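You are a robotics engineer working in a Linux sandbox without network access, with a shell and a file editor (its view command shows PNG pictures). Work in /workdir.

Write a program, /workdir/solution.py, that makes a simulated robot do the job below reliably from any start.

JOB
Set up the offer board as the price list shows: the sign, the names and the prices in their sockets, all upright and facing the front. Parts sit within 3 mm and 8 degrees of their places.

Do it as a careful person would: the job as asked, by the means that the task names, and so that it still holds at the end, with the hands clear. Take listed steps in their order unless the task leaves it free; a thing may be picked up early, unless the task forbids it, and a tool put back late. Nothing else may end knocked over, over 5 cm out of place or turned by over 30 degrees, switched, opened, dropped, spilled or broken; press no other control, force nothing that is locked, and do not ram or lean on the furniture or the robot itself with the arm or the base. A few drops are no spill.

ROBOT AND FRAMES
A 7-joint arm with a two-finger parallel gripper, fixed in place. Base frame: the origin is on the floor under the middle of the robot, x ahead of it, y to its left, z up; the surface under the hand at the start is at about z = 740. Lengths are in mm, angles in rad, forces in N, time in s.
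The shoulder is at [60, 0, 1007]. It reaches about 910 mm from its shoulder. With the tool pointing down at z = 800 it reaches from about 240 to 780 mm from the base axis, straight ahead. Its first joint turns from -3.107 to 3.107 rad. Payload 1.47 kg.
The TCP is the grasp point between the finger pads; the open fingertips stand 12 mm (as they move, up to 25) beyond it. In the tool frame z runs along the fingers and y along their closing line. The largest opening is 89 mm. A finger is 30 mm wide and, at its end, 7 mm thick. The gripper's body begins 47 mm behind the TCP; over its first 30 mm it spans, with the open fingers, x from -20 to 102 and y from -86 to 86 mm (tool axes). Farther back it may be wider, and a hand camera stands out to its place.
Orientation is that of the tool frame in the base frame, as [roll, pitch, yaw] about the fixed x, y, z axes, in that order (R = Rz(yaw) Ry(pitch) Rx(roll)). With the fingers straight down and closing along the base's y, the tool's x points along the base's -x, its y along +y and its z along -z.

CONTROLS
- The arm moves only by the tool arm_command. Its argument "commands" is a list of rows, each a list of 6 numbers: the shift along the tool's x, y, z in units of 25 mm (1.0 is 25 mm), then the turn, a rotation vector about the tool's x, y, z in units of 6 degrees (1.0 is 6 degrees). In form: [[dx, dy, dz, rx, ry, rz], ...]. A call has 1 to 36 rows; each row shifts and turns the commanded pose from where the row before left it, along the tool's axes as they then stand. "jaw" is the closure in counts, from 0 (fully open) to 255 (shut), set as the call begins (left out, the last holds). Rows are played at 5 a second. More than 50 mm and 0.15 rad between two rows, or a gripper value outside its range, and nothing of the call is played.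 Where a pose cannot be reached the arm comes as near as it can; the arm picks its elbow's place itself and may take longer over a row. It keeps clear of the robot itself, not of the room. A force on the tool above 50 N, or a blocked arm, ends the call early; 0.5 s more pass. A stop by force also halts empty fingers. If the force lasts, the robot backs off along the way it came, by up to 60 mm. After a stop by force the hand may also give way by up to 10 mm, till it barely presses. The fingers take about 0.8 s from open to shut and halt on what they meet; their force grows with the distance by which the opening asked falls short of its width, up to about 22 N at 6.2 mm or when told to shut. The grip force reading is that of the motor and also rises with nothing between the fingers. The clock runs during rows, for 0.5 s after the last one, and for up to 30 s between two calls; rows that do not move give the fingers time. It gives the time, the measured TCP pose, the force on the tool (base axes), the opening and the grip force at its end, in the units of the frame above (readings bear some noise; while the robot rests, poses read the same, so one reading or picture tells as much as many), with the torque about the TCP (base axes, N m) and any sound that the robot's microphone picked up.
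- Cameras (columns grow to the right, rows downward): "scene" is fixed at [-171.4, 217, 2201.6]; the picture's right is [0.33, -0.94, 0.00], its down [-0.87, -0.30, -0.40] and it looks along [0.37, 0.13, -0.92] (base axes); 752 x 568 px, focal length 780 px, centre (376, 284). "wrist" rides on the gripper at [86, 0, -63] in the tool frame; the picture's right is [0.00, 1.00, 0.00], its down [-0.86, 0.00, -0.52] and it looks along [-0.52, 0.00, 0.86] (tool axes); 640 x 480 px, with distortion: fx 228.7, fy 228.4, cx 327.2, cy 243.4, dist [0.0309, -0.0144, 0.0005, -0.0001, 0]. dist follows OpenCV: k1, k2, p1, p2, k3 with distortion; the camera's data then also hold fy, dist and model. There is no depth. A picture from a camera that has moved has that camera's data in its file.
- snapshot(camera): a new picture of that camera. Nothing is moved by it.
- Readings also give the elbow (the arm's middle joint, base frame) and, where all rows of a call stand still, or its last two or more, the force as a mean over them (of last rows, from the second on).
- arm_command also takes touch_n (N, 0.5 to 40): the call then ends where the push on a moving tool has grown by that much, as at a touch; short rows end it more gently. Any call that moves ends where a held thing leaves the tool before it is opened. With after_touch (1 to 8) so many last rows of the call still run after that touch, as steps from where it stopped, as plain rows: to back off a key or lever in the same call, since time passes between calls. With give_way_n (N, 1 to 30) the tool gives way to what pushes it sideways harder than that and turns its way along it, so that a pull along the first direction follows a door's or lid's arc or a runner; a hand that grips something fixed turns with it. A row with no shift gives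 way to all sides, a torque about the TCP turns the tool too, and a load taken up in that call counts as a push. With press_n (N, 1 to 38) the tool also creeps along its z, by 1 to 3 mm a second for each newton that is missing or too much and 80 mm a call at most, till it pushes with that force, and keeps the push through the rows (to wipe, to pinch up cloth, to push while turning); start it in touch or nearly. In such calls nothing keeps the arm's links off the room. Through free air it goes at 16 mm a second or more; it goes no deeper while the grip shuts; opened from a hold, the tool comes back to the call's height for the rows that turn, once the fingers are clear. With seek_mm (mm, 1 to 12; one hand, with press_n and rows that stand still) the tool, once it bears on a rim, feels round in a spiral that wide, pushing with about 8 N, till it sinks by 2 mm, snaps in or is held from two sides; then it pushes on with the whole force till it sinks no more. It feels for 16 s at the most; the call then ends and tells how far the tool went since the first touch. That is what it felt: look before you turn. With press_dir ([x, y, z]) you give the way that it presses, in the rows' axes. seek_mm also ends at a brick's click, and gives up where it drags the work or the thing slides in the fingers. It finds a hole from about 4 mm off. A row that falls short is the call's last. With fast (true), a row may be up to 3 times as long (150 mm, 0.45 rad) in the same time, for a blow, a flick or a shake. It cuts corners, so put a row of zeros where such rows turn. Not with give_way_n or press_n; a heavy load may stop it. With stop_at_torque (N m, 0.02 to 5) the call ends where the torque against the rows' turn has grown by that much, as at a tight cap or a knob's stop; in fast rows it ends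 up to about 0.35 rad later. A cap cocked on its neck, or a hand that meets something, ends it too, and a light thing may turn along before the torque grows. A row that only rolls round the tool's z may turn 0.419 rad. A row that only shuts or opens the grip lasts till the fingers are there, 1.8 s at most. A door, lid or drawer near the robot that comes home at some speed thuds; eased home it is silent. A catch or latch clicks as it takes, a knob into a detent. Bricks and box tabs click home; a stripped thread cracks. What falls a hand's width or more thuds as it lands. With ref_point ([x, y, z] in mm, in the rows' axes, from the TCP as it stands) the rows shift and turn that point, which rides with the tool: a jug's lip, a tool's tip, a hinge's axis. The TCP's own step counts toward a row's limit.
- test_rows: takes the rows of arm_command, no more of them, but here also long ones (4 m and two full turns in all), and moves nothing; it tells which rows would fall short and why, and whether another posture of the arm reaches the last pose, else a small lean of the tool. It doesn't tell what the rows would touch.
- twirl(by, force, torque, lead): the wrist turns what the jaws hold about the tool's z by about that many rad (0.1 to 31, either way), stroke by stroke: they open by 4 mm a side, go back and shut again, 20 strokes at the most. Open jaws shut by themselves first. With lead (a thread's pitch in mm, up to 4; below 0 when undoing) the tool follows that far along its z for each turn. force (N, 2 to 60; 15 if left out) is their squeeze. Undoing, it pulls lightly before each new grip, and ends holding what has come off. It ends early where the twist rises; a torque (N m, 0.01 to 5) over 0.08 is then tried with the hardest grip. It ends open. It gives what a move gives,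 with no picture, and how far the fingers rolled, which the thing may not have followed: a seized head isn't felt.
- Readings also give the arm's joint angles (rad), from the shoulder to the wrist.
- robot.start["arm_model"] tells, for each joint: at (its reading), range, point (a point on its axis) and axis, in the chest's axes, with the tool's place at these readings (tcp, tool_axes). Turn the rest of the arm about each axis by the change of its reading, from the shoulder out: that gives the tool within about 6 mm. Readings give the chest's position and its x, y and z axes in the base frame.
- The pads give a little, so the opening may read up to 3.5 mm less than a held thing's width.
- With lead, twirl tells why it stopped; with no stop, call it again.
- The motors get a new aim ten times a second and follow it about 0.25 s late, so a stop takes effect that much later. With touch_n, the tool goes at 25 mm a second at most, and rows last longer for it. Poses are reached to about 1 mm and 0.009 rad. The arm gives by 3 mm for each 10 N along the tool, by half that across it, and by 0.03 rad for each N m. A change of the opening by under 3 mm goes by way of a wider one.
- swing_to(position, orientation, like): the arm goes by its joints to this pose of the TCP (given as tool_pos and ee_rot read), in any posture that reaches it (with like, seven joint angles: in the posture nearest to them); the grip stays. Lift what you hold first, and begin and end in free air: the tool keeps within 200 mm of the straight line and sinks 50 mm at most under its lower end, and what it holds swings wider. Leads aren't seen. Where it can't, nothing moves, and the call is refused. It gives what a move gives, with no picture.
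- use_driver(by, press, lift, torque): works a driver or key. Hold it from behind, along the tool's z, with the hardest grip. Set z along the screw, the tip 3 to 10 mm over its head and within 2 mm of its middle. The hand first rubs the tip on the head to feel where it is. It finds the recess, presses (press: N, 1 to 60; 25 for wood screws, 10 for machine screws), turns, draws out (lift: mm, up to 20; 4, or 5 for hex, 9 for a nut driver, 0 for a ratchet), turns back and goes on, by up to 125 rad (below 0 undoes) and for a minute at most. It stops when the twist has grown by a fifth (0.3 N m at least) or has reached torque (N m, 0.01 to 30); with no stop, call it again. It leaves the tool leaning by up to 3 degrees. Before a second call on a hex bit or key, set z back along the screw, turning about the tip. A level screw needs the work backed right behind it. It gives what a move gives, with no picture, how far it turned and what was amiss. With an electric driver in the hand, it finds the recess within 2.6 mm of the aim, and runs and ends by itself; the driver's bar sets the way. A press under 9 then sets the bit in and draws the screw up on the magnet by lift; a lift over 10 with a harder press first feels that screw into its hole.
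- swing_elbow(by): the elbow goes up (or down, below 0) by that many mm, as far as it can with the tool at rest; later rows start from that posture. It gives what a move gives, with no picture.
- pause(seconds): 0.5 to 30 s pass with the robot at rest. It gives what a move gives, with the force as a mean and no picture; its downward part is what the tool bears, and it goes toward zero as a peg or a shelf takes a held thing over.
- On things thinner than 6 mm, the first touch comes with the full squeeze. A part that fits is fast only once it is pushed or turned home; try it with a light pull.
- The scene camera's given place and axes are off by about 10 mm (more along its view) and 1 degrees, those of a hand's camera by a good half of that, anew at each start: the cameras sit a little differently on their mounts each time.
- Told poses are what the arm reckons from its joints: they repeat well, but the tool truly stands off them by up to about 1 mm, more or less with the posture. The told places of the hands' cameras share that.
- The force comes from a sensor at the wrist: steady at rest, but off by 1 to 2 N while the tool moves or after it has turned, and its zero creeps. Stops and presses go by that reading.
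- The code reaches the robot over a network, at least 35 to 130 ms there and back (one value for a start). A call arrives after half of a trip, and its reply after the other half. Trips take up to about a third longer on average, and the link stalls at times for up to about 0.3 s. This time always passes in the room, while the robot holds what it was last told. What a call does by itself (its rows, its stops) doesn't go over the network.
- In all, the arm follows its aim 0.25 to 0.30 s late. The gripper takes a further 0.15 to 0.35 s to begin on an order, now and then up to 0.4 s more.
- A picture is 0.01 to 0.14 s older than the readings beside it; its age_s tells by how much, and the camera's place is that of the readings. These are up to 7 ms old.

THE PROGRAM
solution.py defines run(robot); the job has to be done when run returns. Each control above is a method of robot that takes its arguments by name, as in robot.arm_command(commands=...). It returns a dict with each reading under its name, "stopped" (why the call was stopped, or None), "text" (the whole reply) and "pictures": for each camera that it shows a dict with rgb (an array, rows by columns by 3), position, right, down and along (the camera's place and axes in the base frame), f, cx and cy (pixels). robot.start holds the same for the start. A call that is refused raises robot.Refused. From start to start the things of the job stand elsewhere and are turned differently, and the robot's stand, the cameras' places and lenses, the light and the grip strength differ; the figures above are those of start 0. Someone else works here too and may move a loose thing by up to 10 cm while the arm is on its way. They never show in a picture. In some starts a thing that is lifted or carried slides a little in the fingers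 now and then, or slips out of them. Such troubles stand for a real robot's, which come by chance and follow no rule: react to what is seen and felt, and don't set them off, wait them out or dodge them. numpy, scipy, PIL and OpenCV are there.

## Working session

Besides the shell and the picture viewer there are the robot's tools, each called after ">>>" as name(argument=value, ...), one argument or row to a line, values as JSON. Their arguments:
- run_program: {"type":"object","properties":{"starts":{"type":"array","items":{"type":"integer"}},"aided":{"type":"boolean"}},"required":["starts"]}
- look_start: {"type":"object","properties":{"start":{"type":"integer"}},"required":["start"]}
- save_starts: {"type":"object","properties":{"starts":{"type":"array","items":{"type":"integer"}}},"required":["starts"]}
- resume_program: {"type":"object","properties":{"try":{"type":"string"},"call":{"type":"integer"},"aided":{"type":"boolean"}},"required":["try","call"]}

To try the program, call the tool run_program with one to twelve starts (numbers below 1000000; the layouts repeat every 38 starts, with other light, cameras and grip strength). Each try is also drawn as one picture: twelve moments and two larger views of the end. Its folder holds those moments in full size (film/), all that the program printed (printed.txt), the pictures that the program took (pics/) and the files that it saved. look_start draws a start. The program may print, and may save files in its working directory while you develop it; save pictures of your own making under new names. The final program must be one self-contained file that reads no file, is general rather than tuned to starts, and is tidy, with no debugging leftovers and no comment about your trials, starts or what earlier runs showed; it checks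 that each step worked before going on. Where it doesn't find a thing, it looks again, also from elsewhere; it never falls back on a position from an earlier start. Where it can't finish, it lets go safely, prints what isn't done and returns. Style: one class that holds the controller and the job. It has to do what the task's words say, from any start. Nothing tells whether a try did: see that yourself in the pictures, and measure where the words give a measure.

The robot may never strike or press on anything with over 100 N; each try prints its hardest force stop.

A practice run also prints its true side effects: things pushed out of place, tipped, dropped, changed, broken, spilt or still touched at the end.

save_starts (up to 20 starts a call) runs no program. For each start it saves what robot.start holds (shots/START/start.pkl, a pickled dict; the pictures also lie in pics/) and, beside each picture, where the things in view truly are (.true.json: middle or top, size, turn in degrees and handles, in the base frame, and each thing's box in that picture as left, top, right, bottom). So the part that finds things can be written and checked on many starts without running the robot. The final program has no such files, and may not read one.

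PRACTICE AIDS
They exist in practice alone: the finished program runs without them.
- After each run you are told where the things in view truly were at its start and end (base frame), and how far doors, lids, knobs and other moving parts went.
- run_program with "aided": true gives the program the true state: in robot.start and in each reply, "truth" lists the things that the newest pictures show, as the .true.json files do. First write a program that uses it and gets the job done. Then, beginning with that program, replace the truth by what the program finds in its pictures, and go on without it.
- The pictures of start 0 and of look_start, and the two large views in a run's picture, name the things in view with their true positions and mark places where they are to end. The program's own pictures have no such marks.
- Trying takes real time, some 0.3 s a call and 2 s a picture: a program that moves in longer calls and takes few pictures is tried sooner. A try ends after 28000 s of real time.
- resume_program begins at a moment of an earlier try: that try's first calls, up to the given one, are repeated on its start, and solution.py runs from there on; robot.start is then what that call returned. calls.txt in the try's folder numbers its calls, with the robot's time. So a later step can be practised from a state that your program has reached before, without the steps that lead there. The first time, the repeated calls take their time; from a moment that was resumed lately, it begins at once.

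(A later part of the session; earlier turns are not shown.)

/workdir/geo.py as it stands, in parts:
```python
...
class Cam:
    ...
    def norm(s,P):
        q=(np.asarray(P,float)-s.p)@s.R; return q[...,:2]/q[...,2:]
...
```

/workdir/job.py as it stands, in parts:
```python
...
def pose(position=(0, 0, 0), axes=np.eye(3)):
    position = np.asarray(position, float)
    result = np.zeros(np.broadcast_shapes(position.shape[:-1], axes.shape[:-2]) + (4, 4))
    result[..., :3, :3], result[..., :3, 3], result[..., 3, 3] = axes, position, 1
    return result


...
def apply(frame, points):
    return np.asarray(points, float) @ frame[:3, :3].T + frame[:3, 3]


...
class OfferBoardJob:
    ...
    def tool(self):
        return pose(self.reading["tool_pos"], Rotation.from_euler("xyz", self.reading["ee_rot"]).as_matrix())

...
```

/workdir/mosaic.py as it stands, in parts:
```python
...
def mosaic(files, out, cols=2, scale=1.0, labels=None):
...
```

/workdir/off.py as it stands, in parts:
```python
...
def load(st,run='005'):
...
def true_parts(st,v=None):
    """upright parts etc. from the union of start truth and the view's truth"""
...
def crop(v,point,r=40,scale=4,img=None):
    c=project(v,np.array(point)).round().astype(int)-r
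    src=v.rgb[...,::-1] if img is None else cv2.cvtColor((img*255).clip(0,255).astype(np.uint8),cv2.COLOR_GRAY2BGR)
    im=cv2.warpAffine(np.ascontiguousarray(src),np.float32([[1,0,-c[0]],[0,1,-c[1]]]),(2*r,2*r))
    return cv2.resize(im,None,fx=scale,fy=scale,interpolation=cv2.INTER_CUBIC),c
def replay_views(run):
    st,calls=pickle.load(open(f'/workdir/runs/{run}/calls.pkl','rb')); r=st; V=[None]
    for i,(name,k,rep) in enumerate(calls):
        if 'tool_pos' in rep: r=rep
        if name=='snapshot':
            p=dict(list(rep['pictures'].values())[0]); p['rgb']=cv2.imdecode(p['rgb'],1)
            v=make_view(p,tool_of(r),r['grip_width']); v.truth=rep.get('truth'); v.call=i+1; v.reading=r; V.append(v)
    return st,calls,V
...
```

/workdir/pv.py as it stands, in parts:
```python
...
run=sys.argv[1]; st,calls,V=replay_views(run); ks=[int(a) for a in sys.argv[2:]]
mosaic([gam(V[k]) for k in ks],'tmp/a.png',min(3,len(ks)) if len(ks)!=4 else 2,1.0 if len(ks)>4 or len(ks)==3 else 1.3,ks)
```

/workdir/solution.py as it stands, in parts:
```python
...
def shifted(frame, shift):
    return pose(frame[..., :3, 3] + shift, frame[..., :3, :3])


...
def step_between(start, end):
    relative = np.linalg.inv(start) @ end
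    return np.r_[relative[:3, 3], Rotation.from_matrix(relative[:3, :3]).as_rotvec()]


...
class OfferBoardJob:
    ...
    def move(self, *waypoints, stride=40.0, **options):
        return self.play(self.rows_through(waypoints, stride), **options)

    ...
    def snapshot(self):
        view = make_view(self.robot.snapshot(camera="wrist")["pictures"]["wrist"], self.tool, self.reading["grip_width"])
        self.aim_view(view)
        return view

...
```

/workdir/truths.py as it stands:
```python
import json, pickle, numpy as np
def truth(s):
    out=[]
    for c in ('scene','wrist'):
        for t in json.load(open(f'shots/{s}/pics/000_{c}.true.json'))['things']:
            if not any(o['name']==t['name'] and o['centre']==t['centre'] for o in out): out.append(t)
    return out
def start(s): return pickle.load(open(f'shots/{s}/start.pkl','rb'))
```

```bash
cd /workdir && for s in 0 3 13 14; do echo "=== $s"; grep -v "^  new\|^  gone\|^calibrate" runs/007_start$s/log.txt | cut -c1-190 | tail -n 62; done
```

```text
=== 0
-- picture 1 call 3 t 4.9
-- picture 2 call 5 t 7.7
-- picture 3 call 7 t 9.6
-- picture 4 call 9 t 11.6
-- picture 5 call 11 t 13.4
furniture ['[375 780 741|yaw -35 up 0.00 -0.01 1.00]', '[928 293 740|yaw 135 up 0.00 0.00 1.00]'] 2
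-- picture 6 call 14 t 19.4
-- picture 7 call 17 t 25.7
-- picture 8 call 20 t 30.6
-- picture 9 call 23 t 34.3
furniture ['[369 773 742|yaw -35 up 0.01 0.00 1.00]', '[941 293 741|yaw 135 up 0.00 0.00 1.00]'] 2
examine name [189 336 759|yaw -47 up -0.00 -0.00 1.00] 1
-- picture 10 call 26 t 42.3
  board 0.98 135 [-0.   0.7 -0.4 -0.   0.1 -0. ]
examine name [128 552 763|yaw -50 up 0.00 -0.00 1.00] 1
-- picture 11 call 29 t 46.1
examine name [348 661 759|yaw -23 up 0.00 0.00 1.00] 1
-- picture 12 call 32 t 50.7
  board 0.89 108 [ 0.7 -0.4  0.  -0.2 -0.1 -0. ]
serve 0 SUGAR [349 662 758|yaw -23 up -0.00 -0.00 1.00]
SHORT row 10, 11 (row 10: the arm is stretched; short by 7.0 mm and 0.035 rad; another posture of the arm reaches the last pose)
swing fallback [115.  30.] 16
Traceback (most recent call last):
  File "solution.py", line 1544, in run
    OfferBoardJob(spy).run()
    ~~~~~~~~~~~~~~~~~~~~~~^^
  File "solution.py", line 1502, in run
    self.serve(socket)
    ~~~~~~~~~~^^^^^^^^
  File "solution.py", line 1475, in serve
    move = self.approach(part, socket)
  File "solution.py", line 1369, in approach
    self.travel(station)
    ~~~~~~~~~~~^^^^^^^^^
  File "solution.py", line 861, in travel
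    self.swing(shifted(goal, (high - goal[2, 3]) * Z))
    ~~~~~~~~~~^^^^^^^^^^^^^^^^^^^^^^^^^^^^^^^^^^^^^^^^
  File "solution.py", line 866, in swing
    self.reading = self.robot.swing_to(position=goal[:3, 3].tolist(),
                   ~~~~~~~~~~~~~~~~~~~^^^^^^^^^^^^^^^^^^^^^^^^^^^^^^^
  File "solution.py", line 1525, in call
    r = getattr(s.r, name)(**k)
Refused: it found no way there; nothing moved

=== 3
  line up [ -3.3  -0.1 112.9   0.4  -3.5  -0.1]
-- picture 23 call 92 t 173.6
  board 0.86 56 [ 0.1  0.4  0.4 -0.1  0.1 -0. ]
  hold 0.89 39 [ 7.3 -0.5 -3.9  0.1 -3.5 -0. ]
  line up [ 4.9  1.8 -4.8 -0.   3.5 -0.1]
-- picture 24 call 94 t 175.1
  board 0.87 69 [ 0.3  0.   0.3 -0.   0.1  0. ]
  hold 0.91 39 [ 1.   0.1 -1.1 -0.   0.2 -0. ]
  line up [ 1.1 -0.7  0.1 -0.2 -0.1 -0.1]
  lowered 3.8 stopped in row 7: the force on the tool changed by as much as was asked; the commanded pose now lies on the row's line, as far along as the tool got [1.6, -1.1, 0.6]
-- picture 25 call 100 t 181.9
  board 0.93 192 [-0.5 -0.2  0.3 -0.1  0.1 -0. ]
  hold 0.89 39 [-0.1 -0.1  0.2  0.  -0.2  0. ]
  line up [  0.5  -0.3 109.7   0.4   0.6   0.4]
-- picture 26 call 102 t 184.3
  board 0.83 70 [ 0.2 -0.1  0.2 -0.   0.1  0. ]
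  hold 0.85 39 [-0.4 -0.2 -0.2  0.   0.1 -0. ]
  line up [-0.   0.   0.1 -0.2 -0.1 -0.1]
  lowered 5.0 stopped in row 7: the force on the tool changed by as much as was asked; the commanded pose now lies on the row's line, as far along as the tool got [-0.4, 0.1, 0.5]
-- picture 27 call 108 t 191.0
  board 0.92 198 [-0.4 -0.1  0.5 -0.1  0.1  0. ]
  hold 0.89 39 [0.2 0.3 0.  0.  0.1 0. ]
  line up [  0.1   0.4 110.    0.5   0.   -0. ]
-- picture 28 call 110 t 193.4
  board 0.87 66 [ 0.4  0.1  0.6 -0.   0.1  0. ]
  hold 0.85 39 [ 0.2 -0.3  0.2  0.1  0.2 -0. ]
  line up [-0.1  0.7 -0.5 -0.2 -0.4  0.2]
  lowered 3.7 stopped in row 9: the force on the tool changed by as much as was asked; the commanded pose now lies on the row's line, as far along as the tool got [-0.2, -0.3, 0.5]
-- picture 29 call 116 t 200.3
  board 0.93 197 [-0.2  0.1  0.5 -0.1  0.1  0. ]
  hold 0.9 39 [-0.   0.3  0.   0.  -0.2 -0. ]
  line up [  1.2   0.4 109.1   0.2   0.4   0.1]
-- picture 30 call 118 t 202.7
  board 0.84 70 [ 0.1  0.   0.3 -0.   0.1  0. ]
  hold 0.86 39 [-0.3 -0.2 -0.   0.  -0.  -0. ]
  line up [-0.6  0.4  0.5 -0.  -0.1 -0.4]
  lowered 5.4 stopped in row 6: the force on the tool changed by as much as was asked; the commanded pose now lies on the row's line, as far along as the tool got [0.4, 0.4, 0.5]
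MISHAP the part does not go into its socket
Traceback (most recent call last):
  File "solution.py", line 1502, in run
    self.serve(socket)
    ~~~~~~~~~~^^^^^^^^
  File "solution.py", line 1484, in serve
    self.insert(socket)
    ~~~~~~~~~~~^^^^^^^^
  File "solution.py", line 1460, in insert
    raise RuntimeError("the part does not go into its socket")
RuntimeError: the part does not go into its socket

During handling of the above exception, another exception occurred:

Traceback (most recent call last):
  File "solution.py", line 1544, in run
    OfferBoardJob(spy).run()
    ~~~~~~~~~~~~~~~~~~~~~~^^
  File "solution.py", line 1506, in run
    self.recover()
    ~~~~~~~~~~~~^^
  File "solution.py", line 1491, in recover
    raise RuntimeError("still holding")
RuntimeError: still holding

=== 13
  line up [-18.    1.9 106.3   0.   -0.2  -0.2]
-- picture 16 call 58 t 104.1
  board 0.98 117 [-0.2 -0.1  0.2 -0.  -0.1  0. ]
  hold 0.97 40 [-0.3 -0.5 -1.4 -1.   0.  -0. ]
  line up [-0.3 -0.4 -1.1 -0.1  0.7 -0.2]
  lowered 4.1 stopped in row 7: the force on the tool changed by as much as was asked; the commanded pose now lies on the row's line, as far along as the tool got [-0.2, -0.2, 0.3]
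-- picture 17 call 64 t 110.7
  board 0.97 238 [-0.1  0.2  0.4  0.1 -0.   0. ]
  hold 0.8 40 [ 0.1  0.9  2.5  0.8  0.2 -0. ]
  line up [-21.8  -0.8 110.4   0.1  -0.6  -0.2]
-- picture 18 call 66 t 113.1
  board 0.99 115 [-0.1 -0.1  0.3  0.  -0.   0. ]
  hold 0.95 40 [ 0.  -0.6 -2.3 -0.8 -0.  -0.1]
  line up [ 0.7  0.3 -2.3 -0.1  0.8  0.2]
  lowered 3.7 stopped in row 7: the force on the tool changed by as much as was asked; the commanded pose now lies on the row's line, as far along as the tool got [-0.5, -0.6, 0.5]
-- picture 19 call 72 t 119.6
  board 0.96 216 [ 0.3  0.1  0.4  0.1 -0.  -0. ]
  hold 0.81 40 [ 0.4  0.2  1.9  0.7  0.1 -0.1]
  line up [-20.   -0.9 109.8  -0.   -0.6  -0.3]
-- picture 20 call 74 t 122.1
  board 0.98 115 [-0.2  0.1  0.6  0.  -0.1 -0. ]
  hold 0.99 40 [-0.3  0.  -1.5 -0.9 -0.  -0. ]
  line up [ 0.3  0.9 -1.5 -0.2  0.8  0.2]
  lowered 4.5 stopped in row 7: the force on the tool changed by as much as was asked; the commanded pose now lies on the row's line, as far along as the tool got [0.0, -0.2, 0.6]
-- picture 21 call 80 t 128.6
  board 0.96 238 [ 0.2 -0.1  0.3  0.  -0.   0. ]
  hold 0.74 40 [0.3 1.  2.7 0.4 0.2 0. ]
  line up [-23.1  -1.2 110.9  -0.   -0.3  -0.1]
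-- picture 22 call 82 t 131.0
  board 0.97 93 [-0.1  0.   0.5 -0.  -0.1 -0. ]
  hold 0.92 40 [-0.3 -1.3 -2.5 -0.2 -0.1 -0. ]
  line up [ 3.   0.3 -3.3 -0.   0.4 -0.1]
-- picture 23 call 84 t 132.4
  board 0.98 117 [-0.   0.1  0.5  0.  -0.   0. ]
  hold 0.99 40 [ 0.2 -0.2 -0.7  0.  -0.   0. ]
  line up [-0.2 -0.1 -0.4  0.1 -0.3 -0.1]
  lowered 4.3 stopped in row 7: the force on the tool changed by as much as was asked; the commanded pose now lies on the row's line, as far along as the tool got [-0.3, -0.3, 0.7]
MISHAP the part does not go into its socket
Traceback (most recent call last):
  File "solution.py", line 1502, in run
    self.serve(socket)
    ~~~~~~~~~~^^^^^^^^
  File "solution.py", line 1484, in serve
    self.insert(socket)
    ~~~~~~~~~~~^^^^^^^^
  File "solution.py", line 1460, in insert
    raise RuntimeError("the part does not go into its socket")
RuntimeError: the part does not go into its socket

During handling of the above exception, another exception occurred:

Traceback (most recent call last):
  File "solution.py", line 1544, in run
    OfferBoardJob(spy).run()
    ~~~~~~~~~~~~~~~~~~~~~~^^
  File "solution.py", line 1506, in run
    self.recover()
    ~~~~~~~~~~~~^^
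  File "solution.py", line 1491, in recover
    raise RuntimeError("still holding")
RuntimeError: still holding

=== 14
  line up [ 1.6  1.1 79.7  0.2  0.   0.5]
-- picture 45 call 192 t 352.9
  board 0.95 67 [ 0.4  0.3 -0.1 -0.1  0.   0. ]
  hold 0.94 47 [-0.2 -0.   0.1  0.1 -0.  -0. ]
  line up [-0.7  0.4 -0.6  0.3  0.  -0. ]
  lowered -0.1 stopped in row 9: the force on the tool changed by as much as was asked; the commanded pose now lies on the row's line, as far along as the tool got [0.2, -0.2, 0.4]
serve 5 5 [534 45 762|yaw 37 up 0.00 0.00 1.00]
-- picture 46 call 200 t 366.4
-- picture 47 call 203 t 374.9
move [535 45 762|yaw 38 up -0.00 -0.00 1.00] [535 45 784|yaw -142 up 0.00 -0.00 -1.00] opening 36 to 5 [325 394 821|yaw 134 up -0.00 0.00 -1.00] grip [-0.  0. 22.]
picked 18.0 18.0
-- picture 48 call 211 t 393.5
  board 0.97 140 [-0.4 -0.3 -0.2 -0.1  0.   0. ]
  hold 0.86 39 [ 2.9 -0.8 -1.2  0.   1.1 -0. ]
  line up [ 3.2  2.6 77.8  0.1 -0.8  0.1]
-- picture 49 call 213 t 395.8
  hold 0.9 39 [ 0.6  0.1  0.5 -0.   0.1  0.1]
-- picture 50 call 216 t 399.5
  board 0.96 228 [-0.8 -0.3 -0.1 -0.   0.   0. ]
-- picture 51 call 219 t 403.0
  board 0.98 138 [ 0.8  0.2  0.1 -0.1  0.1 -0. ]
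  hold 0.86 39 [-0.3 -0.4 -0.3  0.1 -0.2 -0. ]
  line up [-0.2  0.3 79.6  0.2  0.3 -0.2]
-- picture 52 call 221 t 405.1
  hold 0.9 39 [ 0.3  0.4  0.1 -0.1  0.   0. ]
-- picture 53 call 224 t 409.0
  board 0.96 228 [-0.9 -0.1  0.1 -0.   0.1  0. ]
-- picture 54 call 227 t 412.6
  board 0.99 139 [ 0.9  0.2 -0.1 -0.1  0.  -0.1]
  hold 0.78 39 [ 1.1  0.  -4.4  0.1  7.3 -0. ]
  line up [ 4.6 -0.8 76.2  0.7 -7.3 -0.1]
-- picture 55 call 229 t 414.7
  hold 0.83 39 [-0.2  0.2  0.2 -0.1  1.7  0.1]
-- picture 56 call 232 t 418.6
  board 0.96 226 [-0.8 -0.1 -0.  -0.   0.   0.1]
MISHAP the part could not be lined up with its socket
Traceback (most recent call last):
  File "solution.py", line 1502, in run
    self.serve(socket)
    ~~~~~~~~~~^^^^^^^^
  File "solution.py", line 1484, in serve
    self.insert(socket)
    ~~~~~~~~~~~^^^^^^^^
  File "solution.py", line 1454, in insert
    seat = self.line_up(socket)
  File "solution.py", line 1435, in line_up
    raise RuntimeError("the part could not be lined up with its socket")
RuntimeError: the part could not be lined up with its socket

During handling of the above exception, another exception occurred:

Traceback (most recent call last):
  File "solution.py", line 1544, in run
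    OfferBoardJob(spy).run()
    ~~~~~~~~~~~~~~~~~~~~~~^^
  File "solution.py", line 1506, in run
    self.recover()
    ~~~~~~~~~~~~^^
  File "solution.py", line 1491, in recover
    raise RuntimeError("still holding")
RuntimeError: still holding
```

```bash
cd /workdir && for s in 3 14; do echo "=== $s"; grep -v "^  new\|^  gone\|^calibrate\|^  board\|^--" runs/007_start$s/log.txt | cut -c1-170 | head -n 50; done; python - <<'E'
import pickle
st,calls=pickle.load(open('runs/007_start13/calls.pkl','rb'))
for n,k,r in calls:
    if n=='snapshot' and r.get('truth'):
        T=r['truth']
print(T[0])
for t in T: print(t['name'],t['centre'],t.get('yaw'),t.get('tilt'))
E
```

```text
=== 3
furniture ['[362 772 745|yaw -33 up 0.01 -0.00 1.00]', '[941 287 740|yaw 134 up 0.00 0.00 1.00]'] 2
furniture ['[362 778 743|yaw -32 up 0.01 -0.00 1.00]', '[940 292 740|yaw 134 up 0.00 0.00 1.00]'] 2
examine name [312 695 758|yaw 126 up -0.00 -0.00 1.00] 1
serve 0 SUGAR [313 695 758|yaw 126 up -0.00 -0.00 1.00]
move [313 695 758|yaw 126 up 0.00 0.00 1.00] [315 692 784|yaw 126 up 0.17 -0.00 -0.98] opening 36 to 0 [302 395 793|yaw -45 up 0.17 0.00 -0.98] grip [-2.6  0.  25.8]
picked 17.8 18.0
  hold 0.9 47 [ 0.2 -0.3 -1.8 -0.   0.9 -0. ]
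  line up [-19.   -1.5 106.6  -0.3   0.7  -0. ]
  hold 0.91 47 [ 0.1 -0.3  0.2 -0.  -0.1 -0. ]
  line up [-0.2 -0.  -0.8 -0.1  0.2  0. ]
  lowered -0.6 stopped in row 9: the force on the tool changed by as much as was asked; the commanded pose now lies on the row's line, as far along as the tool got [-0.2,
serve 1 3 [292 251 757|yaw 8 up -0.00 -0.00 1.00]
move [292 251 758|yaw 9 up -0.00 -0.00 1.00] [290 251 780|yaw -171 up 0.00 -0.00 -1.00] opening 36 to 1 [363 334 789|yaw 135 up -0.00 0.00 -1.00] grip [-2.  0. 22.]
picked 17.8 18.0
  hold 0.85 39 [ 2.8 -0.7 -1.9  0.2  1.1  0. ]
  line up [  3.4   0.1 108.1   0.3  -1.2  -0.3]
  hold 0.91 39 [ 0.  -0.1  0.7  0.1 -0.1  0. ]
  line up [0.2 0.8 0.3 0.2 0.3 0.1]
  lowered 5.6 stopped in row 6: the force on the tool changed by as much as was asked; the commanded pose now lies on the row's line, as far along as the tool got [-0.1, 
  hold 0.78 39 [ 0.6  0.3 -3.  -0.   8.4  0.1]
  line up [  7.1   0.3 108.5  -0.2  -8.2  -0.3]
  hold 0.78 39 [ 0.6 -0.3 -0.   0.   0.5  0. ]
  line up [ 0.4  0.3 -1.   0.1 -0.9  0.5]
  lowered 0.5 stopped in row 9: the force on the tool changed by as much as was asked; the commanded pose now lies on the row's line, as far along as the tool got [1.3, -
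serve 2 6 [342 286 758|yaw -30 up 0.00 -0.00 1.00]
move [342 286 758|yaw -29 up -0.00 0.00 1.00] [340 287 784|yaw 151 up 0.00 0.00 -1.00] opening 36 to 2 [400 297 793|yaw 135 up -0.00 0.00 -1.00] grip [-2.  0. 26.]
picked 17.8 18.0
  hold 0.68 39 [-4.8 -0.2  3.7  0.   3.4 -0. ]
  line up [ -3.3  -0.1 112.9   0.4  -3.5  -0.1]
  hold 0.89 39 [ 7.3 -0.5 -3.9  0.1 -3.5 -0. ]
  line up [ 4.9  1.8 -4.8 -0.   3.5 -0.1]
  hold 0.91 39 [ 1.   0.1 -1.1 -0.   0.2 -0. ]
  line up [ 1.1 -0.7  0.1 -0.2 -0.1 -0.1]
  lowered 3.8 stopped in row 7: the force on the tool changed by as much as was asked; the commanded pose now lies on the row's line, as far along as the tool got [1.6, -
  hold 0.89 39 [-0.1 -0.1  0.2  0.  -0.2  0. ]
  line up [  0.5  -0.3 109.7   0.4   0.6   0.4]
  hold 0.85 39 [-0.4 -0.2 -0.2  0.   0.1 -0. ]
  line up [-0.   0.   0.1 -0.2 -0.1 -0.1]
  lowered 5.0 stopped in row 7: the force on the tool changed by as much as was asked; the commanded pose now lies on the row's line, as far along as the tool got [-0.4, 
  hold 0.89 39 [0.2 0.3 0.  0.  0.1 0. ]
  line up [  0.1   0.4 110.    0.5   0.   -0. ]
  hold 0.85 39 [ 0.2 -0.3  0.2  0.1  0.2 -0. ]
  line up [-0.1  0.7 -0.5 -0.2 -0.4  0.2]
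  lowered 3.7 stopped in row 9: the force on the tool changed by as much as was asked; the commanded pose now lies on the row's line, as far along as the tool got [-0.2, 
  hold 0.9 39 [-0.   0.3  0.   0.  -0.2 -0. ]
  line up [  1.2   0.4 109.1   0.2   0.4   0.1]
  hold 0.86 39 [-0.3 -0.2 -0.   0.  -0.  -0. ]
  line up [-0.6  0.4  0.5 -0.  -0.1 -0.4]
  lowered 5.4 stopped in row 6: the force on the tool changed by as much as was asked; the commanded pose now lies on the row's line, as far along as the tool got [0.4, 0
MISHAP the part does not go into its socket
=== 14
furniture ['[232 790 744|yaw -47 up 0.00 -0.01 1.00]', '[872 295 740|yaw 136 up 0.00 0.00 1.00]'] 2
furniture ['[232 790 742|yaw -47 up 0.00 -0.01 1.00]', '[869 296 740|yaw 135 up 0.00 0.00 1.00]'] 2
examine name [141 350 758|yaw -161 up 0.00 0.00 1.00] 1
serve 0 SUGAR [86 653 762|yaw -130 up 0.00 -0.00 1.00]
move [86 654 762|yaw -131 up 0.00 -0.00 1.00] [86 654 784|yaw -131 up 0.00 0.00 -1.00] opening 36 to 0 [223 415 789|yaw -46 up -0.00 0.00 -1.00] grip [ 0.  0. 22.]
picked 18.0 18.0
  hold 0.83 47 [-0.9 -0.4 -0.8  0.   0.3  0.1]
  line up [  0.   -1.8 109.9  -0.1   0.1   0.2]
  hold 0.92 47 [-0.  -0.1  0.4 -0.  -0.1  0. ]
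  line up [ 0.4  0.   0.  -0.  -0.  -0.2]
  lowered 4.6 stopped in row 7: the force on the tool changed by as much as was asked; the commanded pose now lies on the row's line, as far along as the tool got [-1.2, 
  hold 0.82 47 [ 0.1  0.2 -0.6  0.   0.  -0. ]
  line up [ -0.1   0.2 110.   -0.1   0.2  -0.1]
  hold 0.92 47 [ 0.1 -0.5  0.6  0.1 -0.1  0.1]
  line up [-0.5 -1.4  0.   0.3 -0.3  0.5]
  lowered 4.8 stopped in row 7: the force on the tool changed by as much as was asked; the commanded pose now lies on the row's line, as far along as the tool got [-0.7, 
  hold 0.86 47 [-0.1 -0.  -0.3 -0.   0.3 -0.1]
  line up [ -0.6   0.5 109.8  -0.2   0.3  -0.1]
  hold 0.91 47 [ 0.2  0.3  0.1  0.  -0.3 -0. ]
  line up [ 0.2 -1.1 -0.7  0.3 -0.2  0. ]
  lowered -0.5 stopped in row 9: the force on the tool changed by as much as was asked; the commanded pose now lies on the row's line, as far along as the tool got [-0.3,
examine digit [259 212 758|yaw 133 up 0.00 0.00 1.00] 1
examine digit [357 214 749|yaw -134 up 0.00 1.00 0.00] 1
serve 1 3 [386 70 758|yaw 172 up -0.00 0.00 1.00]
move [386 70 758|yaw 172 up 0.00 0.00 1.00] [386 70 780|yaw 172 up 0.00 -0.00 -1.00] opening 36 to 1 [283 355 789|yaw -46 up -0.00 0.00 -1.00] grip [ 0.  0. 22.]
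picked 18.0 18.0
  hold 0.8 39 [-1.6 -0.6 -2.7  0.  -0.8 -0. ]
  line up [  2.3  -1.2 107.2   0.2  -0.7   0. ]
  hold 0.88 39 [-0.5 -0.2  0.3  0.  -0.2  0. ]
  line up [-0.1  0.1 -0.4 -0.1 -0.4  0.1]
  lowered -1.2 stopped in row 8: the force on the tool changed by as much as was asked; the commanded pose now lies on the row's line, as far along as the tool got [0.0, 
examine digit [533 131 762|yaw -46 up -0.00 0.00 1.00] 1
serve 2 6 [486 -6 758|yaw 138 up -0.00 0.00 1.00]
move [486 -6 758|yaw 140 up 0.00 0.00 1.00] [486 -6 780|yaw 140 up 0.00 -0.00 -1.00] opening 36 to 2 [319 317 789|yaw -46 up -0.00 0.00 -1.00] grip [ 0.  0. 22.]
picked 18.0 18.0
  hold 0.89 39 [-2.3 -0.6 -1.4  0.1 -0.9 -0. ]
  line up [  2.2   1.5 110.5  -0.2  -0.9  -0.3]
  hold 0.77 39 [ 1.  -0.1  1.5 -0.2  0.8 -0.1]
  line up [-1.4 -1.   0.5  0.3  1.   0.1]
  lowered 5.1 stopped in row 7: the force on the tool changed by as much as was asked; the commanded pose now lies on the row's line, as far along as the tool got [0.1, -
  hold 0.81 39 [-0.2  0.  -1.2 -0.  -1.2 -0.1]
  line up [  0.5   0.5 109.   -0.1  -1.3   0.1]
  hold 0.8 39 [-0.2  0.2  0.1  0.   0.6  0. ]
  line up [ 0.2 -0.4  0.   0.2  0.5  0.1]
  lowered -1.2 stopped in row 9: the force on the tool changed by as much as was asked; the commanded pose now lies on the row's line, as far along as the tool got [-0.2,
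serve 3 0 [358 214 749|yaw -135 up 0.00 1.00 0.00]
move [358 214 749|yaw -135 up 0.00 1.00 0.00] [345 227 771|yaw -45 up 0.77 0.00 -0.64] opening 44 to None [494 218 780|yaw -16 up -0.64 0.00 -0.77] grip [ 0.  22.  18.4]
picked 26.0 26.0
  hold 0.67 24 [ 0.3  0.3  0.7 -3.   0.1  0. ]
  lowered 1.1 stopped in row 8: the force on the tool changed by as much as was asked; the commanded pose now lies on the row's line, as far along as the tool got [-0.1, 
{'name': 'offer board', 'centre': [389.0, 434.0, 798.0], 'size': [260.0, 202.0, 116.0], 'yaw': -43.0, 'tilt': 0, 'foot_top_z': [740.0, 856.0]}
offer board [389.0, 434.0, 798.0] -43.0 0
offer sign [228.0, 681.0, 772.0] -45.0 0
soy sauce name block [156.0, 654.0, 762.0] -24.0 0
number seven block [479.0, 33.0, 758.0] -85.0 0
number nine block [616.0, -53.0, 758.0] 155.0 0
number five block [324.0, 187.0, 758.0] -163.0 0
oyster sauce name block [57.0, 442.0, 749.0] 110.0 90
number five block [258.0, 358.0, 758.0] -111.0 0
number eight block [448.0, 97.0, 758.0] -171.0 0
number zero block [577.0, 105.0, 762.0] 66.0 0
sugar name block [280.0, 426.0, 767.0] -43.0 0
number three block [344.0, 368.0, 785.0] -43.0 1
number six block [335.0, 288.0, 758.0] 119.0 0
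number zero block [695.0, 108.0, 758.0] 164.0 0
number two block [481.0, 163.0, 762.0] -65.0 0
number tray [548.0, 187.0, 746.0] -45.0 0
```

```bash
cd /workdir && cat mosaic.py && cat > t20.py <<'E'
from off import *
# in-hand truth for each snapshot of a run
for run in sys.argv[1:]:
    st,calls,V=replay_views(run)
    for k,v in enumerate(V):
        if v is None or v.opening>30: continue
        P=[p for p in true_parts(0,v) if np.linalg.norm(p.pose[:3,3]-v.tool[:3,3])<45]
        for p in P:
            h=np.linalg.inv(v.tool)@p.pose
            print(run,k,p.label,'open',v.opening,'in tool',h[:3,3].round(1),'tilt',p.tilt,'tool tilt %.1f'%np.degrees(np.arcsin(v.tool[2,0])),'z',v.tool[2,3])
E
python t20.py 007_start3 007_start13 007_start14
```

```text
import sys, cv2, numpy as np
def mosaic(files, out, cols=2, scale=1.0, labels=None):
    ims=[cv2.imread(f) if isinstance(f,str) else f for f in files]
    ims=[cv2.resize(i,None,fx=scale,fy=scale,interpolation=cv2.INTER_CUBIC if scale>1 else cv2.INTER_AREA) for i in ims]
    h=max(i.shape[0] for i in ims); w=max(i.shape[1] for i in ims)
    rows=(len(ims)+cols-1)//cols
    M=np.zeros((rows*h,cols*w,3),np.uint8)
    for k,i in enumerate(ims):
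        if i.ndim==2: i=cv2.cvtColor(i,cv2.COLOR_GRAY2BGR)
        M[k//cols*h:k//cols*h+i.shape[0],k%cols*w:k%cols*w+i.shape[1]]=i
        if labels: cv2.putText(M,str(labels[k]),(k%cols*w+3,k//cols*h+16),0,0.55,(0,255,0),2)
    cv2.imwrite(out,M)
if __name__=='__main__':
    mosaic(sys.argv[4:],sys.argv[1],int(sys.argv[2]),float(sys.argv[3]))
007_start3 12 SUGAR open 17.8 in tool [-1.5 -0.3 27. ] tilt 0 tool tilt 10.2 z 918.8
007_start3 13 SUGAR open 17.8 in tool [-1.6 -0.4 26.8] tilt 0 tool tilt 10.7 z 809.6
007_start3 15 3 open 17.8 in tool [-2.4  0.8 22. ] tilt 0 tool tilt 0.1 z 915.0
007_start3 16 3 open 17.8 in tool [-2.2 -0.1 22.1] tilt 1 tool tilt -1.3 z 807.0
007_start3 17 3 open 17.8 in tool [-2.1  0.3 24.8] tilt 1 tool tilt -1.2 z 916.8
007_start3 18 3 open 17.8 in tool [-1.7  0.2 24.1] tilt 9 tool tilt -9.1 z 807.5
007_start3 22 6 open 17.8 in tool [-2.7  0.2 25.5] tilt 0 tool tilt 0.2 z 918.5
007_start3 23 6 open 17.8 in tool [-2.2  0.1 25.7] tilt 3 tool tilt -3.3 z 805.5
007_start3 24 6 open 17.8 in tool [-2.1 -0.1 26.1] tilt 0 tool tilt 0.1 z 811.1
007_start3 25 6 open 17.8 in tool [-2.2  0.5 25.5] tilt 1 tool tilt -0.4 z 920.5
007_start3 26 6 open 17.8 in tool [-2.3 -0.1 25.9] tilt 0 tool tilt 0.1 z 810.9
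007_start3 27 6 open 17.8 in tool [-2.7  0.8 26. ] tilt 0 tool tilt 0.0 z 921.0
007_start3 28 6 open 17.8 in tool [-2.2 -0.2 25.4] tilt 1 tool tilt 0.1 z 810.4
007_start3 29 6 open 17.8 in tool [-2.2 -0.2 25.9] tilt 1 tool tilt -0.4 z 919.9
007_start3 30 6 open 17.8 in tool [-2.3  0.9 26.1] tilt 0 tool tilt 0.1 z 811.1
007_start13 12 SUGAR open 17.9 in tool [-1.2  0.6 21.8] tilt 0 tool tilt 0.2 z 914.8
007_start13 13 SUGAR open 17.9 in tool [-1.3  0.1 22.3] tilt 0 tool tilt 0.6 z 805.3
007_start13 15 3 open 25.8 in tool [-1.2 -0.8 26.2] tilt 0 tool tilt 9.9 z 918.0
007_start13 16 3 open 25.8 in tool [-1.  -0.6 26.6] tilt 0 tool tilt 9.9 z 810.4
007_start13 17 3 open 25.8 in tool [-1.3 -0.1 25.8] tilt 1 tool tilt 10.6 z 921.6
007_start13 18 3 open 25.8 in tool [-1.8 -0.3 26. ] tilt 0 tool tilt 9.9 z 808.9
007_start13 19 3 open 25.8 in tool [-1.4 -0.1 26.2] tilt 1 tool tilt 10.6 z 921.0
007_start13 20 3 open 25.8 in tool [-1.3 -0.4 25.7] tilt 0 tool tilt 10.1 z 809.5
007_start13 21 3 open 25.8 in tool [-1.6 -0.5 25.4] tilt 1 tool tilt 10.9 z 921.3
007_start13 22 3 open 25.8 in tool [-1.3 -0.5 25.2] tilt 1 tool tilt 10.4 z 807.0
007_start13 23 3 open 25.8 in tool [-1.3 -0.  26.2] tilt 1 tool tilt 11.1 z 811.0
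007_start14 14 SUGAR open 18.0 in tool [ 0.5 -0.9 21.1] tilt 0 tool tilt 0.3 z 915.1
007_start14 15 SUGAR open 18.0 in tool [ 0.2 -0.4 21.2] tilt 0 tool tilt 0.3 z 805.2
007_start14 16 SUGAR open 18.0 in tool [ 0.6 -1.1 21.5] tilt 0 tool tilt 0.1 z 915.5
007_start14 17 SUGAR open 18.0 in tool [ 0.9 -0.1 21.1] tilt 1 tool tilt 0.5 z 805.1
007_start14 18 SUGAR open 18.0 in tool [ 0.3 -0.4 21.2] tilt 0 tool tilt 0.2 z 915.2
007_start14 19 SUGAR open 18.0 in tool [ 0.8 -0.6 21.5] tilt 1 tool tilt 0.5 z 804.5
007_start14 24 3 open 18.0 in tool [ 0.3  0.1 23.6] tilt 0 tool tilt -0.1 z 914.6
007_start14 25 3 open 18.0 in tool [-0.6 -0.2 22.9] tilt 0 tool tilt -0.6 z 806.9
007_start14 30 6 open 18.0 in tool [ 0.9 -0.1 21.7] tilt 0 tool tilt -0.1 z 916.7
007_start14 31 6 open 18.0 in tool [ 0.4 -0.  21.3] tilt 1 tool tilt -1.2 z 805.3
007_start14 32 6 open 18.0 in tool [ 0.7 -0.7 21.6] tilt 0 tool tilt -0.1 z 914.6
007_start14 33 6 open 18.0 in tool [ 0.7  0.  21.8] tilt 1 tool tilt -1.2 z 805.8
007_start14 35 0 open 26.0 in tool [-4.2  0.6 26.9] tilt 1 tool tilt -39.7 z 846.0
007_start14 39 0 open 18.0 in tool [ 0.2  0.3 22.6] tilt 0 tool tilt 0.0 z 915.6
007_start14 40 0 open 18.0 in tool [-0.1 -0.3 21.9] tilt 1 tool tilt -0.4 z 806.9
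007_start14 41 0 open 18.0 in tool [-0.2  0.3 22.1] tilt 4 tool tilt 3.7 z 806.1
007_start14 42 0 open 18.0 in tool [ 0.   0.6 22.3] tilt 1 tool tilt -1.0 z 806.3
007_start14 44 OYSTER SAUCE open 18.0 in tool [-2.   0.7 22.3] tilt 1 tool tilt 0.1 z 917.3
007_start14 45 OYSTER SAUCE open 18.0 in tool [-1.7  0.4 21.9] tilt 1 tool tilt 0.1 z 836.9
007_start14 48 5 open 18.0 in tool [-1.7  0.8 21.6] tilt 0 tool tilt -0.2 z 915.6
007_start14 49 5 open 18.0 in tool [-2.2  0.3 20.4] tilt 1 tool tilt -0.9 z 837.4
007_start14 50 5 open 18.0 in tool [-2.4  0.3 21.1] tilt 15 tool tilt 14.9 z 1046.0
007_start14 51 5 open 18.0 in tool [-1.4  0.3 21.5] tilt 1 tool tilt -1.3 z 917.5
007_start14 52 5 open 18.0 in tool [-2.   0.3 20.7] tilt 1 tool tilt -0.9 z 836.7
007_start14 53 5 open 18.0 in tool [-2.2  0.5 24.8] tilt 15 tool tilt 14.9 z 1046.5
007_start14 54 5 open 18.0 in tool [-1.9  0.8 24.4] tilt 1 tool tilt -1.0 z 917.4
007_start14 55 5 open 18.0 in tool [-2.1  0.4 25.2] tilt 8 tool tilt -8.4 z 840.6
007_start14 56 5 open 18.0 in tool [-1.1  0.9 24.9] tilt 15 tool tilt 14.9 z 1045.3
```

```bash
cd /workdir && cat > t21.py <<'E'
from off import *
ims=[];lab=[]
for run,ks in (('007_start3',(15,16,17,22,23)),('007_start13',(15,16,17)),('007_start14',(24,31,54,35))):
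    st,calls,V=replay_views(run)
    for k in ks:
        v=V[k]; p=[p for p in true_parts(0,v) if np.linalg.norm(p.pose[:3,3]-v.tool[:3,3])<45][0]
        im,c=crop(v,apply(v.tool,(0,0,22)),48,4)
        ims.append((255*(im/255.)**.75).astype(np.uint8)); lab.append(run[9:]+' '+str(k))
mosaic(ims,'tmp/a.png',4,1,lab)
E
python t21.py
```

```text
(no output)
```

View /workdir/tmp/a.png

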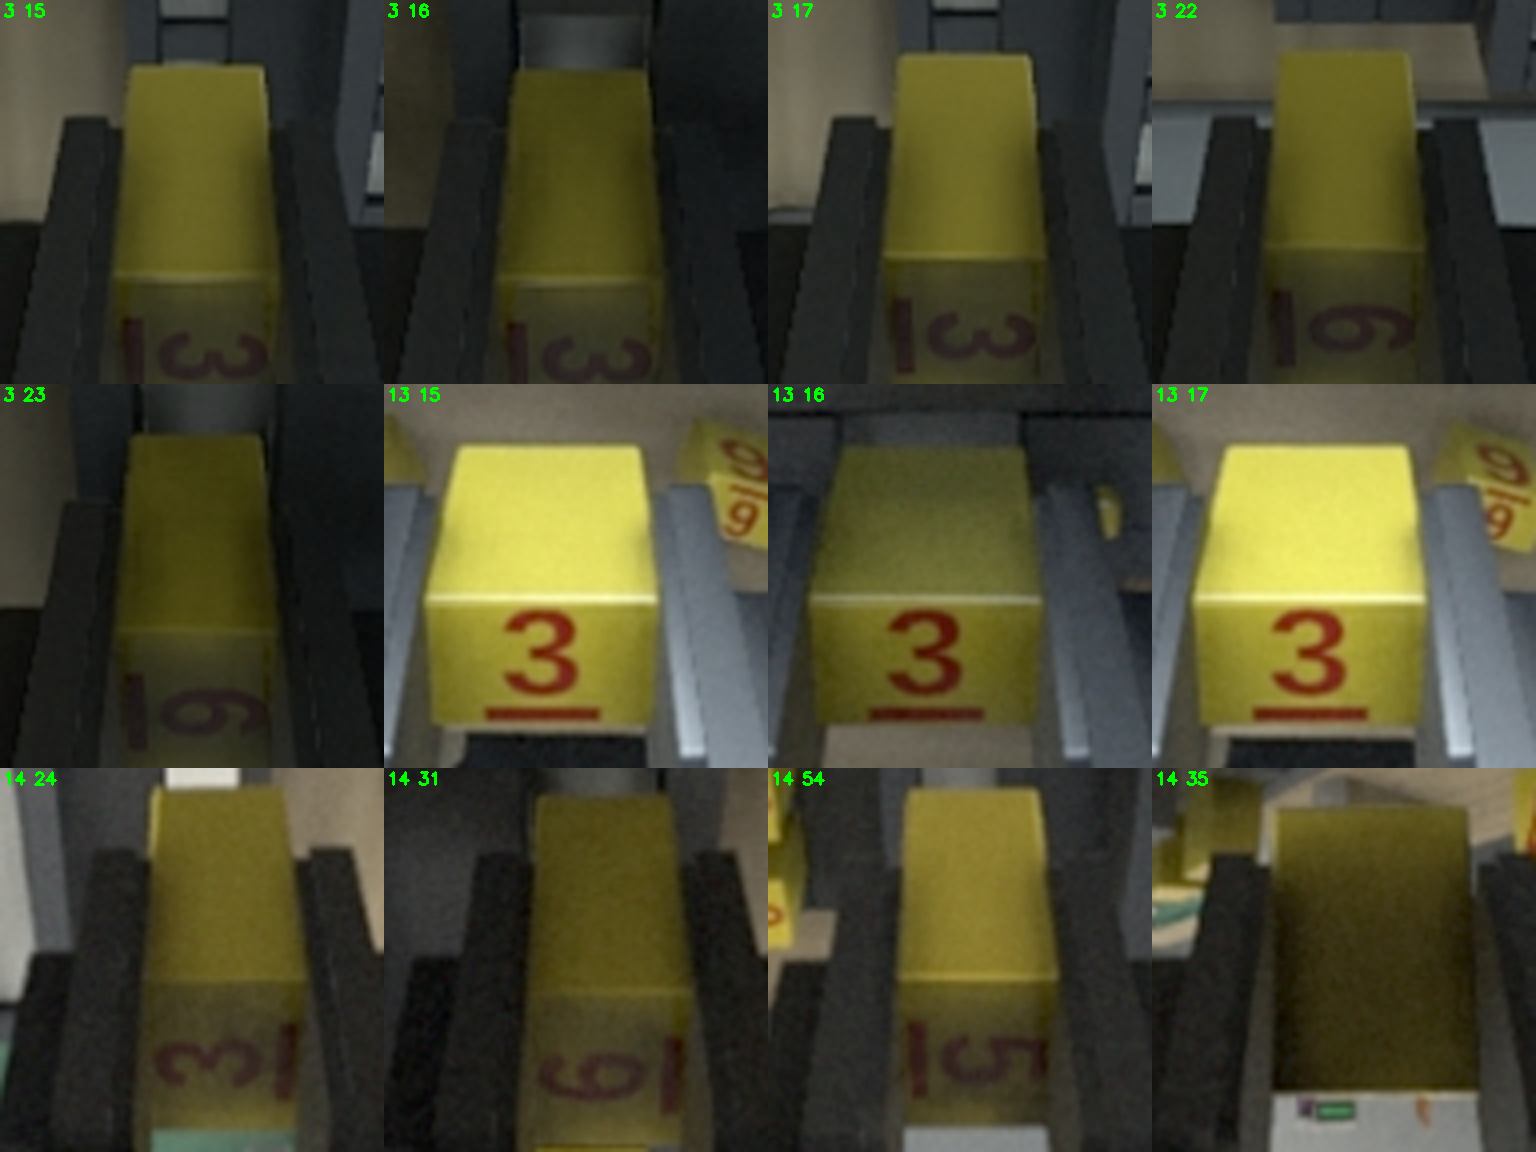

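```bash
cd /workdir && grep -n "" runs/007_start3/calls.txt | sed -n '90,100p' | cut -c1-200; cat > exp1.py <<'E'

def run(robot):
    np.set_printoptions(precision=1, suppress=True, linewidth=200)
    J = OfferBoardJob(robot)
    def truth():
        T = robot.snapshot(camera="wrist")["truth"]
        p = min((t for t in T if 'block' in t['name'] or 'sign' in t['name']), key=lambda t: np.linalg.norm(np.array(t['centre']) - J.tool[:3, 3]))
        b = [t for t in T if t['name'] == 'offer board']
        return 'part', p['centre'], 'tilt', p['tilt'], 'in hand', apply(np.linalg.inv(J.tool), p['centre']), 'board', b and (b[0]['centre'][:2], b[0]['yaw'])
    def cmd(n, **k):
        t = J.reading['time']
        J.reading = robot.arm_command(commands=[[0.0] * 6] * n, **k)
        r = J.reading
        print('   ', round(r['time'] - t, 1), 's', r['stopped'], r['ft_force'], r['torque'], [l for l in r['text'].split('\n') if not any(l.startswith(key) for key in r)])
    print(truth())
    start = J.tool
    down = (-Z @ start[:3, :3]).tolist()
    J.move(shifted(start, -20 * Z), stride=2.5, touch_n=3)
    print('touch at', (J.tool - start)[:3, 3])
    cmd(2, press_n=10, seek_mm=5, press_dir=down)
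    print('seek to', (J.tool - start)[:3, 3], truth())
    cmd(5, press_n=3, give_way_n=1.5, press_dir=down)
    print('eased', (J.tool - start)[:3, 3], step_between(start, J.tool)[3:] * 57)
    seat = pose(J.tool[:3, 3], start[:3, :3])
    for method in ('touch', 'give', 'seek'):
        for offset in ((1.5, 0), (0, 2.1), (-2.1, 0), (3.5, 0), (2.5, -2.5)):
            if method != 'seek' and np.hypot(*offset) > 3: continue
            J.move(shifted(J.tool, (seat[2, 3] + 12 - J.tool[2, 3]) * Z))
            above = shifted(seat @ pose((*offset, 0)), 10 * Z)
            J.move(above, above, above)
            print(method, offset)
            if method == 'touch':
                J.move(shifted(above, -14 * Z), stride=1.5, touch_n=12)
            elif method == 'give':
                cmd(15, press_n=7, give_way_n=2, press_dir=down)
            else:
                cmd(2, press_n=10, seek_mm=5, press_dir=down)
            print('    end', step_between(seat, J.tool) * [1, 1, 1, 57, 57, 57], J.reading['ft_force'], *truth())
E
cat src/*.py exp1.py > solution.py
```

```text
90:90 171.2 s snapshot
91:91 173.6 s arm_command
92:92 173.6 s snapshot
93:93 175.1 s arm_command
94:94 175.2 s snapshot
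95:95 176.2 s arm_command
96:96 178.3 s arm_command
97:97 179.1 s arm_command
98:98 179.2 s test_rows
99:99 181.9 s arm_command
100:100 182.0 s snapshot
```

>>> resume_program(
  try="007_start3",
  call=95,
  aided=true,
)

```text
start 3: the program ran to its end; ended at 257 s after 49 calls; force stops 0; side effects: ob digit4 is still touched; picture: runs/008_start3/film.png
truly, at the start (base frame, mm): offer board middle [414.0, 400.0, 798.0], turned -45.0 degrees; offer sign middle [220.0, 619.0, 772.0], turned 103.0 degrees; soy sauce name block middle [226.0, 348.0, 758.0], turned -106.0 degrees; number seven block middle [446.0, 567.0, 758.0], turned 63.0 degrees; number nine block middle [322.0, 210.0, 758.0], turned 159.0 degrees; number five block middle [594.0, 16.0, 762.0], turned -41.0 degrees; oyster sauce name block middle [69.0, 432.0, 758.0], turned -72.0 degrees; number five block middle [237.0, 270.0, 758.0], turned -47.0 degrees; number eight block middle [603.0, 360.0, 758.0], turned 137.0 degrees; number zero block middle [479.0, 38.0, 758.0], turned -87.0 degrees; sugar name block middle [313.0, 696.0, 758.0], turned 126.0 degrees; number three block middle [292.0, 253.0, 758.0], turned 8.0 degrees; number six block middle [342.0, 287.0, 758.0], turned -29.0 degrees; number zero block middle [393.0, 145.0, 758.0], turned 9.0 degrees; number two block middle [516.0, 127.0, 762.0], turned -65.0 degrees; number tray middle [583.0, 152.0, 746.0], turned -45.0 degrees
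truly, at the end (base frame, mm): offer board middle [414.0, 400.0, 798.0], turned -45.0 degrees; offer sign middle [220.0, 619.0, 772.0], turned 103.0 degrees; soy sauce name block middle [226.0, 348.0, 758.0], turned -106.0 degrees; number seven block middle [446.0, 567.0, 758.0], turned 63.0 degrees; number nine block middle [322.0, 210.0, 758.0], turned 159.0 degrees; number five block middle [594.0, 16.0, 762.0], turned -41.0 degrees; oyster sauce name block middle [69.0, 432.0, 758.0], turned -72.0 degrees; number five block middle [237.0, 270.0, 758.0], turned -47.0 degrees; number eight block middle [603.0, 360.0, 758.0], turned 137.0 degrees; sugar name block middle [304.0, 395.0, 767.0], turned -45.0 degrees; number three block middle [365.0, 334.0, 767.0], turned -45.0 degrees; number six block middle [402.0, 296.0, 767.0], turned -45.0 degrees; number zero block middle [393.0, 145.0, 758.0], turned 9.0 degrees; number two block middle [516.0, 127.0, 762.0], turned -65.0 degrees; number tray middle [583.0, 152.0, 746.0], turned -45.0 degrees; number one block middle [605.0, 131.0, 762.0], turned -45.0 degrees
0] tilt 0 in hand [-2.3  0.2 25.9] board ([414.0, 400.0], -45.0)
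touch (-2.1, 0)
    end [-1.6 -0.4 -0.  -0.3  0.2 -0. ] [-3.5, 0.3, 7.5] part [402.0, 297.0, 767.0] tilt 0 in hand [-1.8  0.4 25.7] board ([414.0, 400.0], -45.0)
give (1.5, 0)
    3.7 s None [-0.3, -0.8, 6.7] [0.08, 0.03, -0.02] []
    end [ 1.2  1.4 -6.8 -0.1  0.4  0.1] [-0.3, -0.8, 6.7] part [402.0, 300.0, 774.0] tilt 1 in hand [-2.5  0.7 25.5] board ([414.0, 400.0], -45.0)
give (0, 2.1)
    3.6 s None [0.8, -0.7, 1.4] [-0.03, -0.04, -0.01] []
    end [-0.1  0.4 -5.2  0.4 -0.1  0.3] [0.8, -0.7, 1.4] part [401.0, 297.0, 768.0] tilt 1 in hand [-2.3 -0.8 29.9] board ([414.0, 400.0], -45.0)
give (-2.1, 0)
    3.7 s None [-2.8, 0.0, 8.1] [-0.11, 0.0, -0.01] []
    end [-1.8  0.3 -5.9 -0.4 -0.1  0. ] [-2.8, 0.0, 8.1] part [403.0, 297.0, 773.0] tilt 0 in hand [-2.1  0.3 25.6] board ([414.0, 400.0], -45.0)
seek (1.5, 0)
    4.8 s stopped in row 2: it sank and bears again, or is held from two sides; the commanded pose is now the measured one [-0.4, -0.2, 1.3] [-0.02, -0.04, 0.0] []
    end [-0.2 -0.5  0.2 -0.2 -0.1 -0.4] [-0.4, -0.2, 1.3] part [401.0, 298.0, 767.0] tilt 0 in hand [-1.6  0.5 25.5] board ([414.0, 400.0], -45.0)
seek (0, 2.1)
    7.1 s stopped in row 2: it sank and bears again, or is held from two sides; the commanded pose is now the measured one [-0.6, -0.3, 1.6] [-0.04, -0.02, 0.0] []
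    end [-0.1 -1.  -0.1 -0.3 -0.1  0.2] [-0.6, -0.3, 1.6] part [401.0, 297.0, 767.0] tilt 0 in hand [-2.3  0.2 25.8] board ([414.0, 400.0], -45.0)
seek (-2.1, 0)
    5.0 s stopped in row 2: it sank and bears again, or is held from two sides; the commanded pose is now the measured one [-0.2, -0.3, 0.4] [0.02, -0.02, 0.01] []
    end [-1.  -0.1 -0.1 -0.1 -0.1  0.1] [-0.2, -0.3, 0.4] part [402.0, 297.0, 767.0] tilt 0 in hand [-2.2  0.2 25.8] board ([414.0, 400.0], -45.0)
seek (3.5, 0)
    6.6 s stopped in row 2: it sank and bears again, or is held from two sides; the commanded pose is now the measured one [0.2, -0.1, 0.5] [-0.02, 0.08, 0.0] []
    end [-0.6 -1.1 -0.1 -0.4 -0.1  0. ] [0.2, -0.1, 0.5] part [402.0, 297.0, 767.0] tilt 0 in hand [-2.6  1.  25.8] board ([414.0, 400.0], -45.0)
seek (2.5, -2.5)
    7.3 s stopped in row 2: it sank and bears again, or is held from two sides; the commanded pose is now the measured one [-0.1, 0.4, 0.4] [-0.06, 0.03, 0.0] []
    end [-1.3 -1.6 -0.2 -0.9  0.3  0.3] [-0.1, 0.4, 0.4] part [402.0, 296.0, 767.0] tilt 1 in hand [-2.7  0.6 25.9] board ([414.0, 400.0], -45.0)
```

```bash
cd /workdir && head -n 14 runs/008_start3/printed.txt | cut -c1-250; python - <<'E'
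import pickle
st,calls=pickle.load(open('runs/007_start13/calls.pkl','rb'))
print(calls[-1][2]['text']); print(calls[-1][2].keys())
E
```

```text
('part', [400.0, 298.0, 785.0], 'tilt', 0, 'in hand', array([-2.3,  0.1, 25.9]), 'board', ([414.0, 400.0], -45.0))
touch at [  0.7  -0.2 -11.7]
    3.1 s stopped in row 2: it sank and bears again, or is held from two sides; the commanded pose is now the measured one [0.4, -0.5, 0.9] [0.02, -0.05, 0.0] []
seek to [  1.   -0.6 -18.1] ('part', [401.0, 298.0, 767.0], 'tilt', 0, 'in hand', array([-1.8,  0.4, 25.8]), 'board', ([414.0, 400.0], -45.0))
    1.8 s None [-0.4, -0.8, 2.9] [0.03, 0.01, -0.01] []
eased [  1.4  -0.3 -18.2] [-0.4 -0.2  0. ]
touch (1.5, 0)
    end [ 2.3  0.5 -7.2 -0.2 -0.  -0.1] [-0.2, -0.1, 0.5] part [400.0, 300.0, 774.0] tilt 0 in hand [-2.   0.2 25.9] board ([414.0, 400.0], -45.0)
touch (0, 2.1)
    end [-0.2  3.3 -7.2 -0.2 -0.1  0. ] [0.0, 0.0, 0.3] part [404.0, 300.0, 774.0] tilt 0 in hand [-2.3  0.2 25.9] board ([414.0, 400.0], -45.0)
touch (-2.1, 0)
    end [-1.6 -0.4 -0.  -0.3  0.2 -0. ] [-3.5, 0.3, 7.5] part [402.0, 297.0, 767.0] tilt 0 in hand [-1.8  0.4 25.7] board ([414.0, 400.0], -45.0)
give (1.5, 0)
    3.7 s None [-0.3, -0.8, 6.7] [0.08, 0.03, -0.02] []
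time: 137.5
tool_pos: [341.0, 365.1, 849.7]
ee_rot: [3.131, -0.187, 0.824]
ft_force: [0.2, -0.1, -0.2]
torque: [0.01, 0.03, 0.0]
grip_width: 25.8
finger_force: 27.9
joint angles: [0.559, 0.051, 0.361, 2.421, -0.094, 0.49, 0.175]
elbow: [103.9, 49.0, 1297.1]
joints allow a turn about the tool's z of: [2.793, -3.142]
chest position: [-0.1, 0.1, 1007.2]
chest axes: [[1.0, 0.0, 0.0], [0.0, 1.0, 0.0], [0.0, 0.0, 1.0]]
dict_keys(['stopped', 'text', 'time', 'tool_pos', 'ee_rot', 'ft_force', 'torque', 'grip_width', 'finger_force', 'joint angles', 'elbow', "joints allow a turn about the tool's z of", 'chest position', 'chest axes', 'truth'])
```

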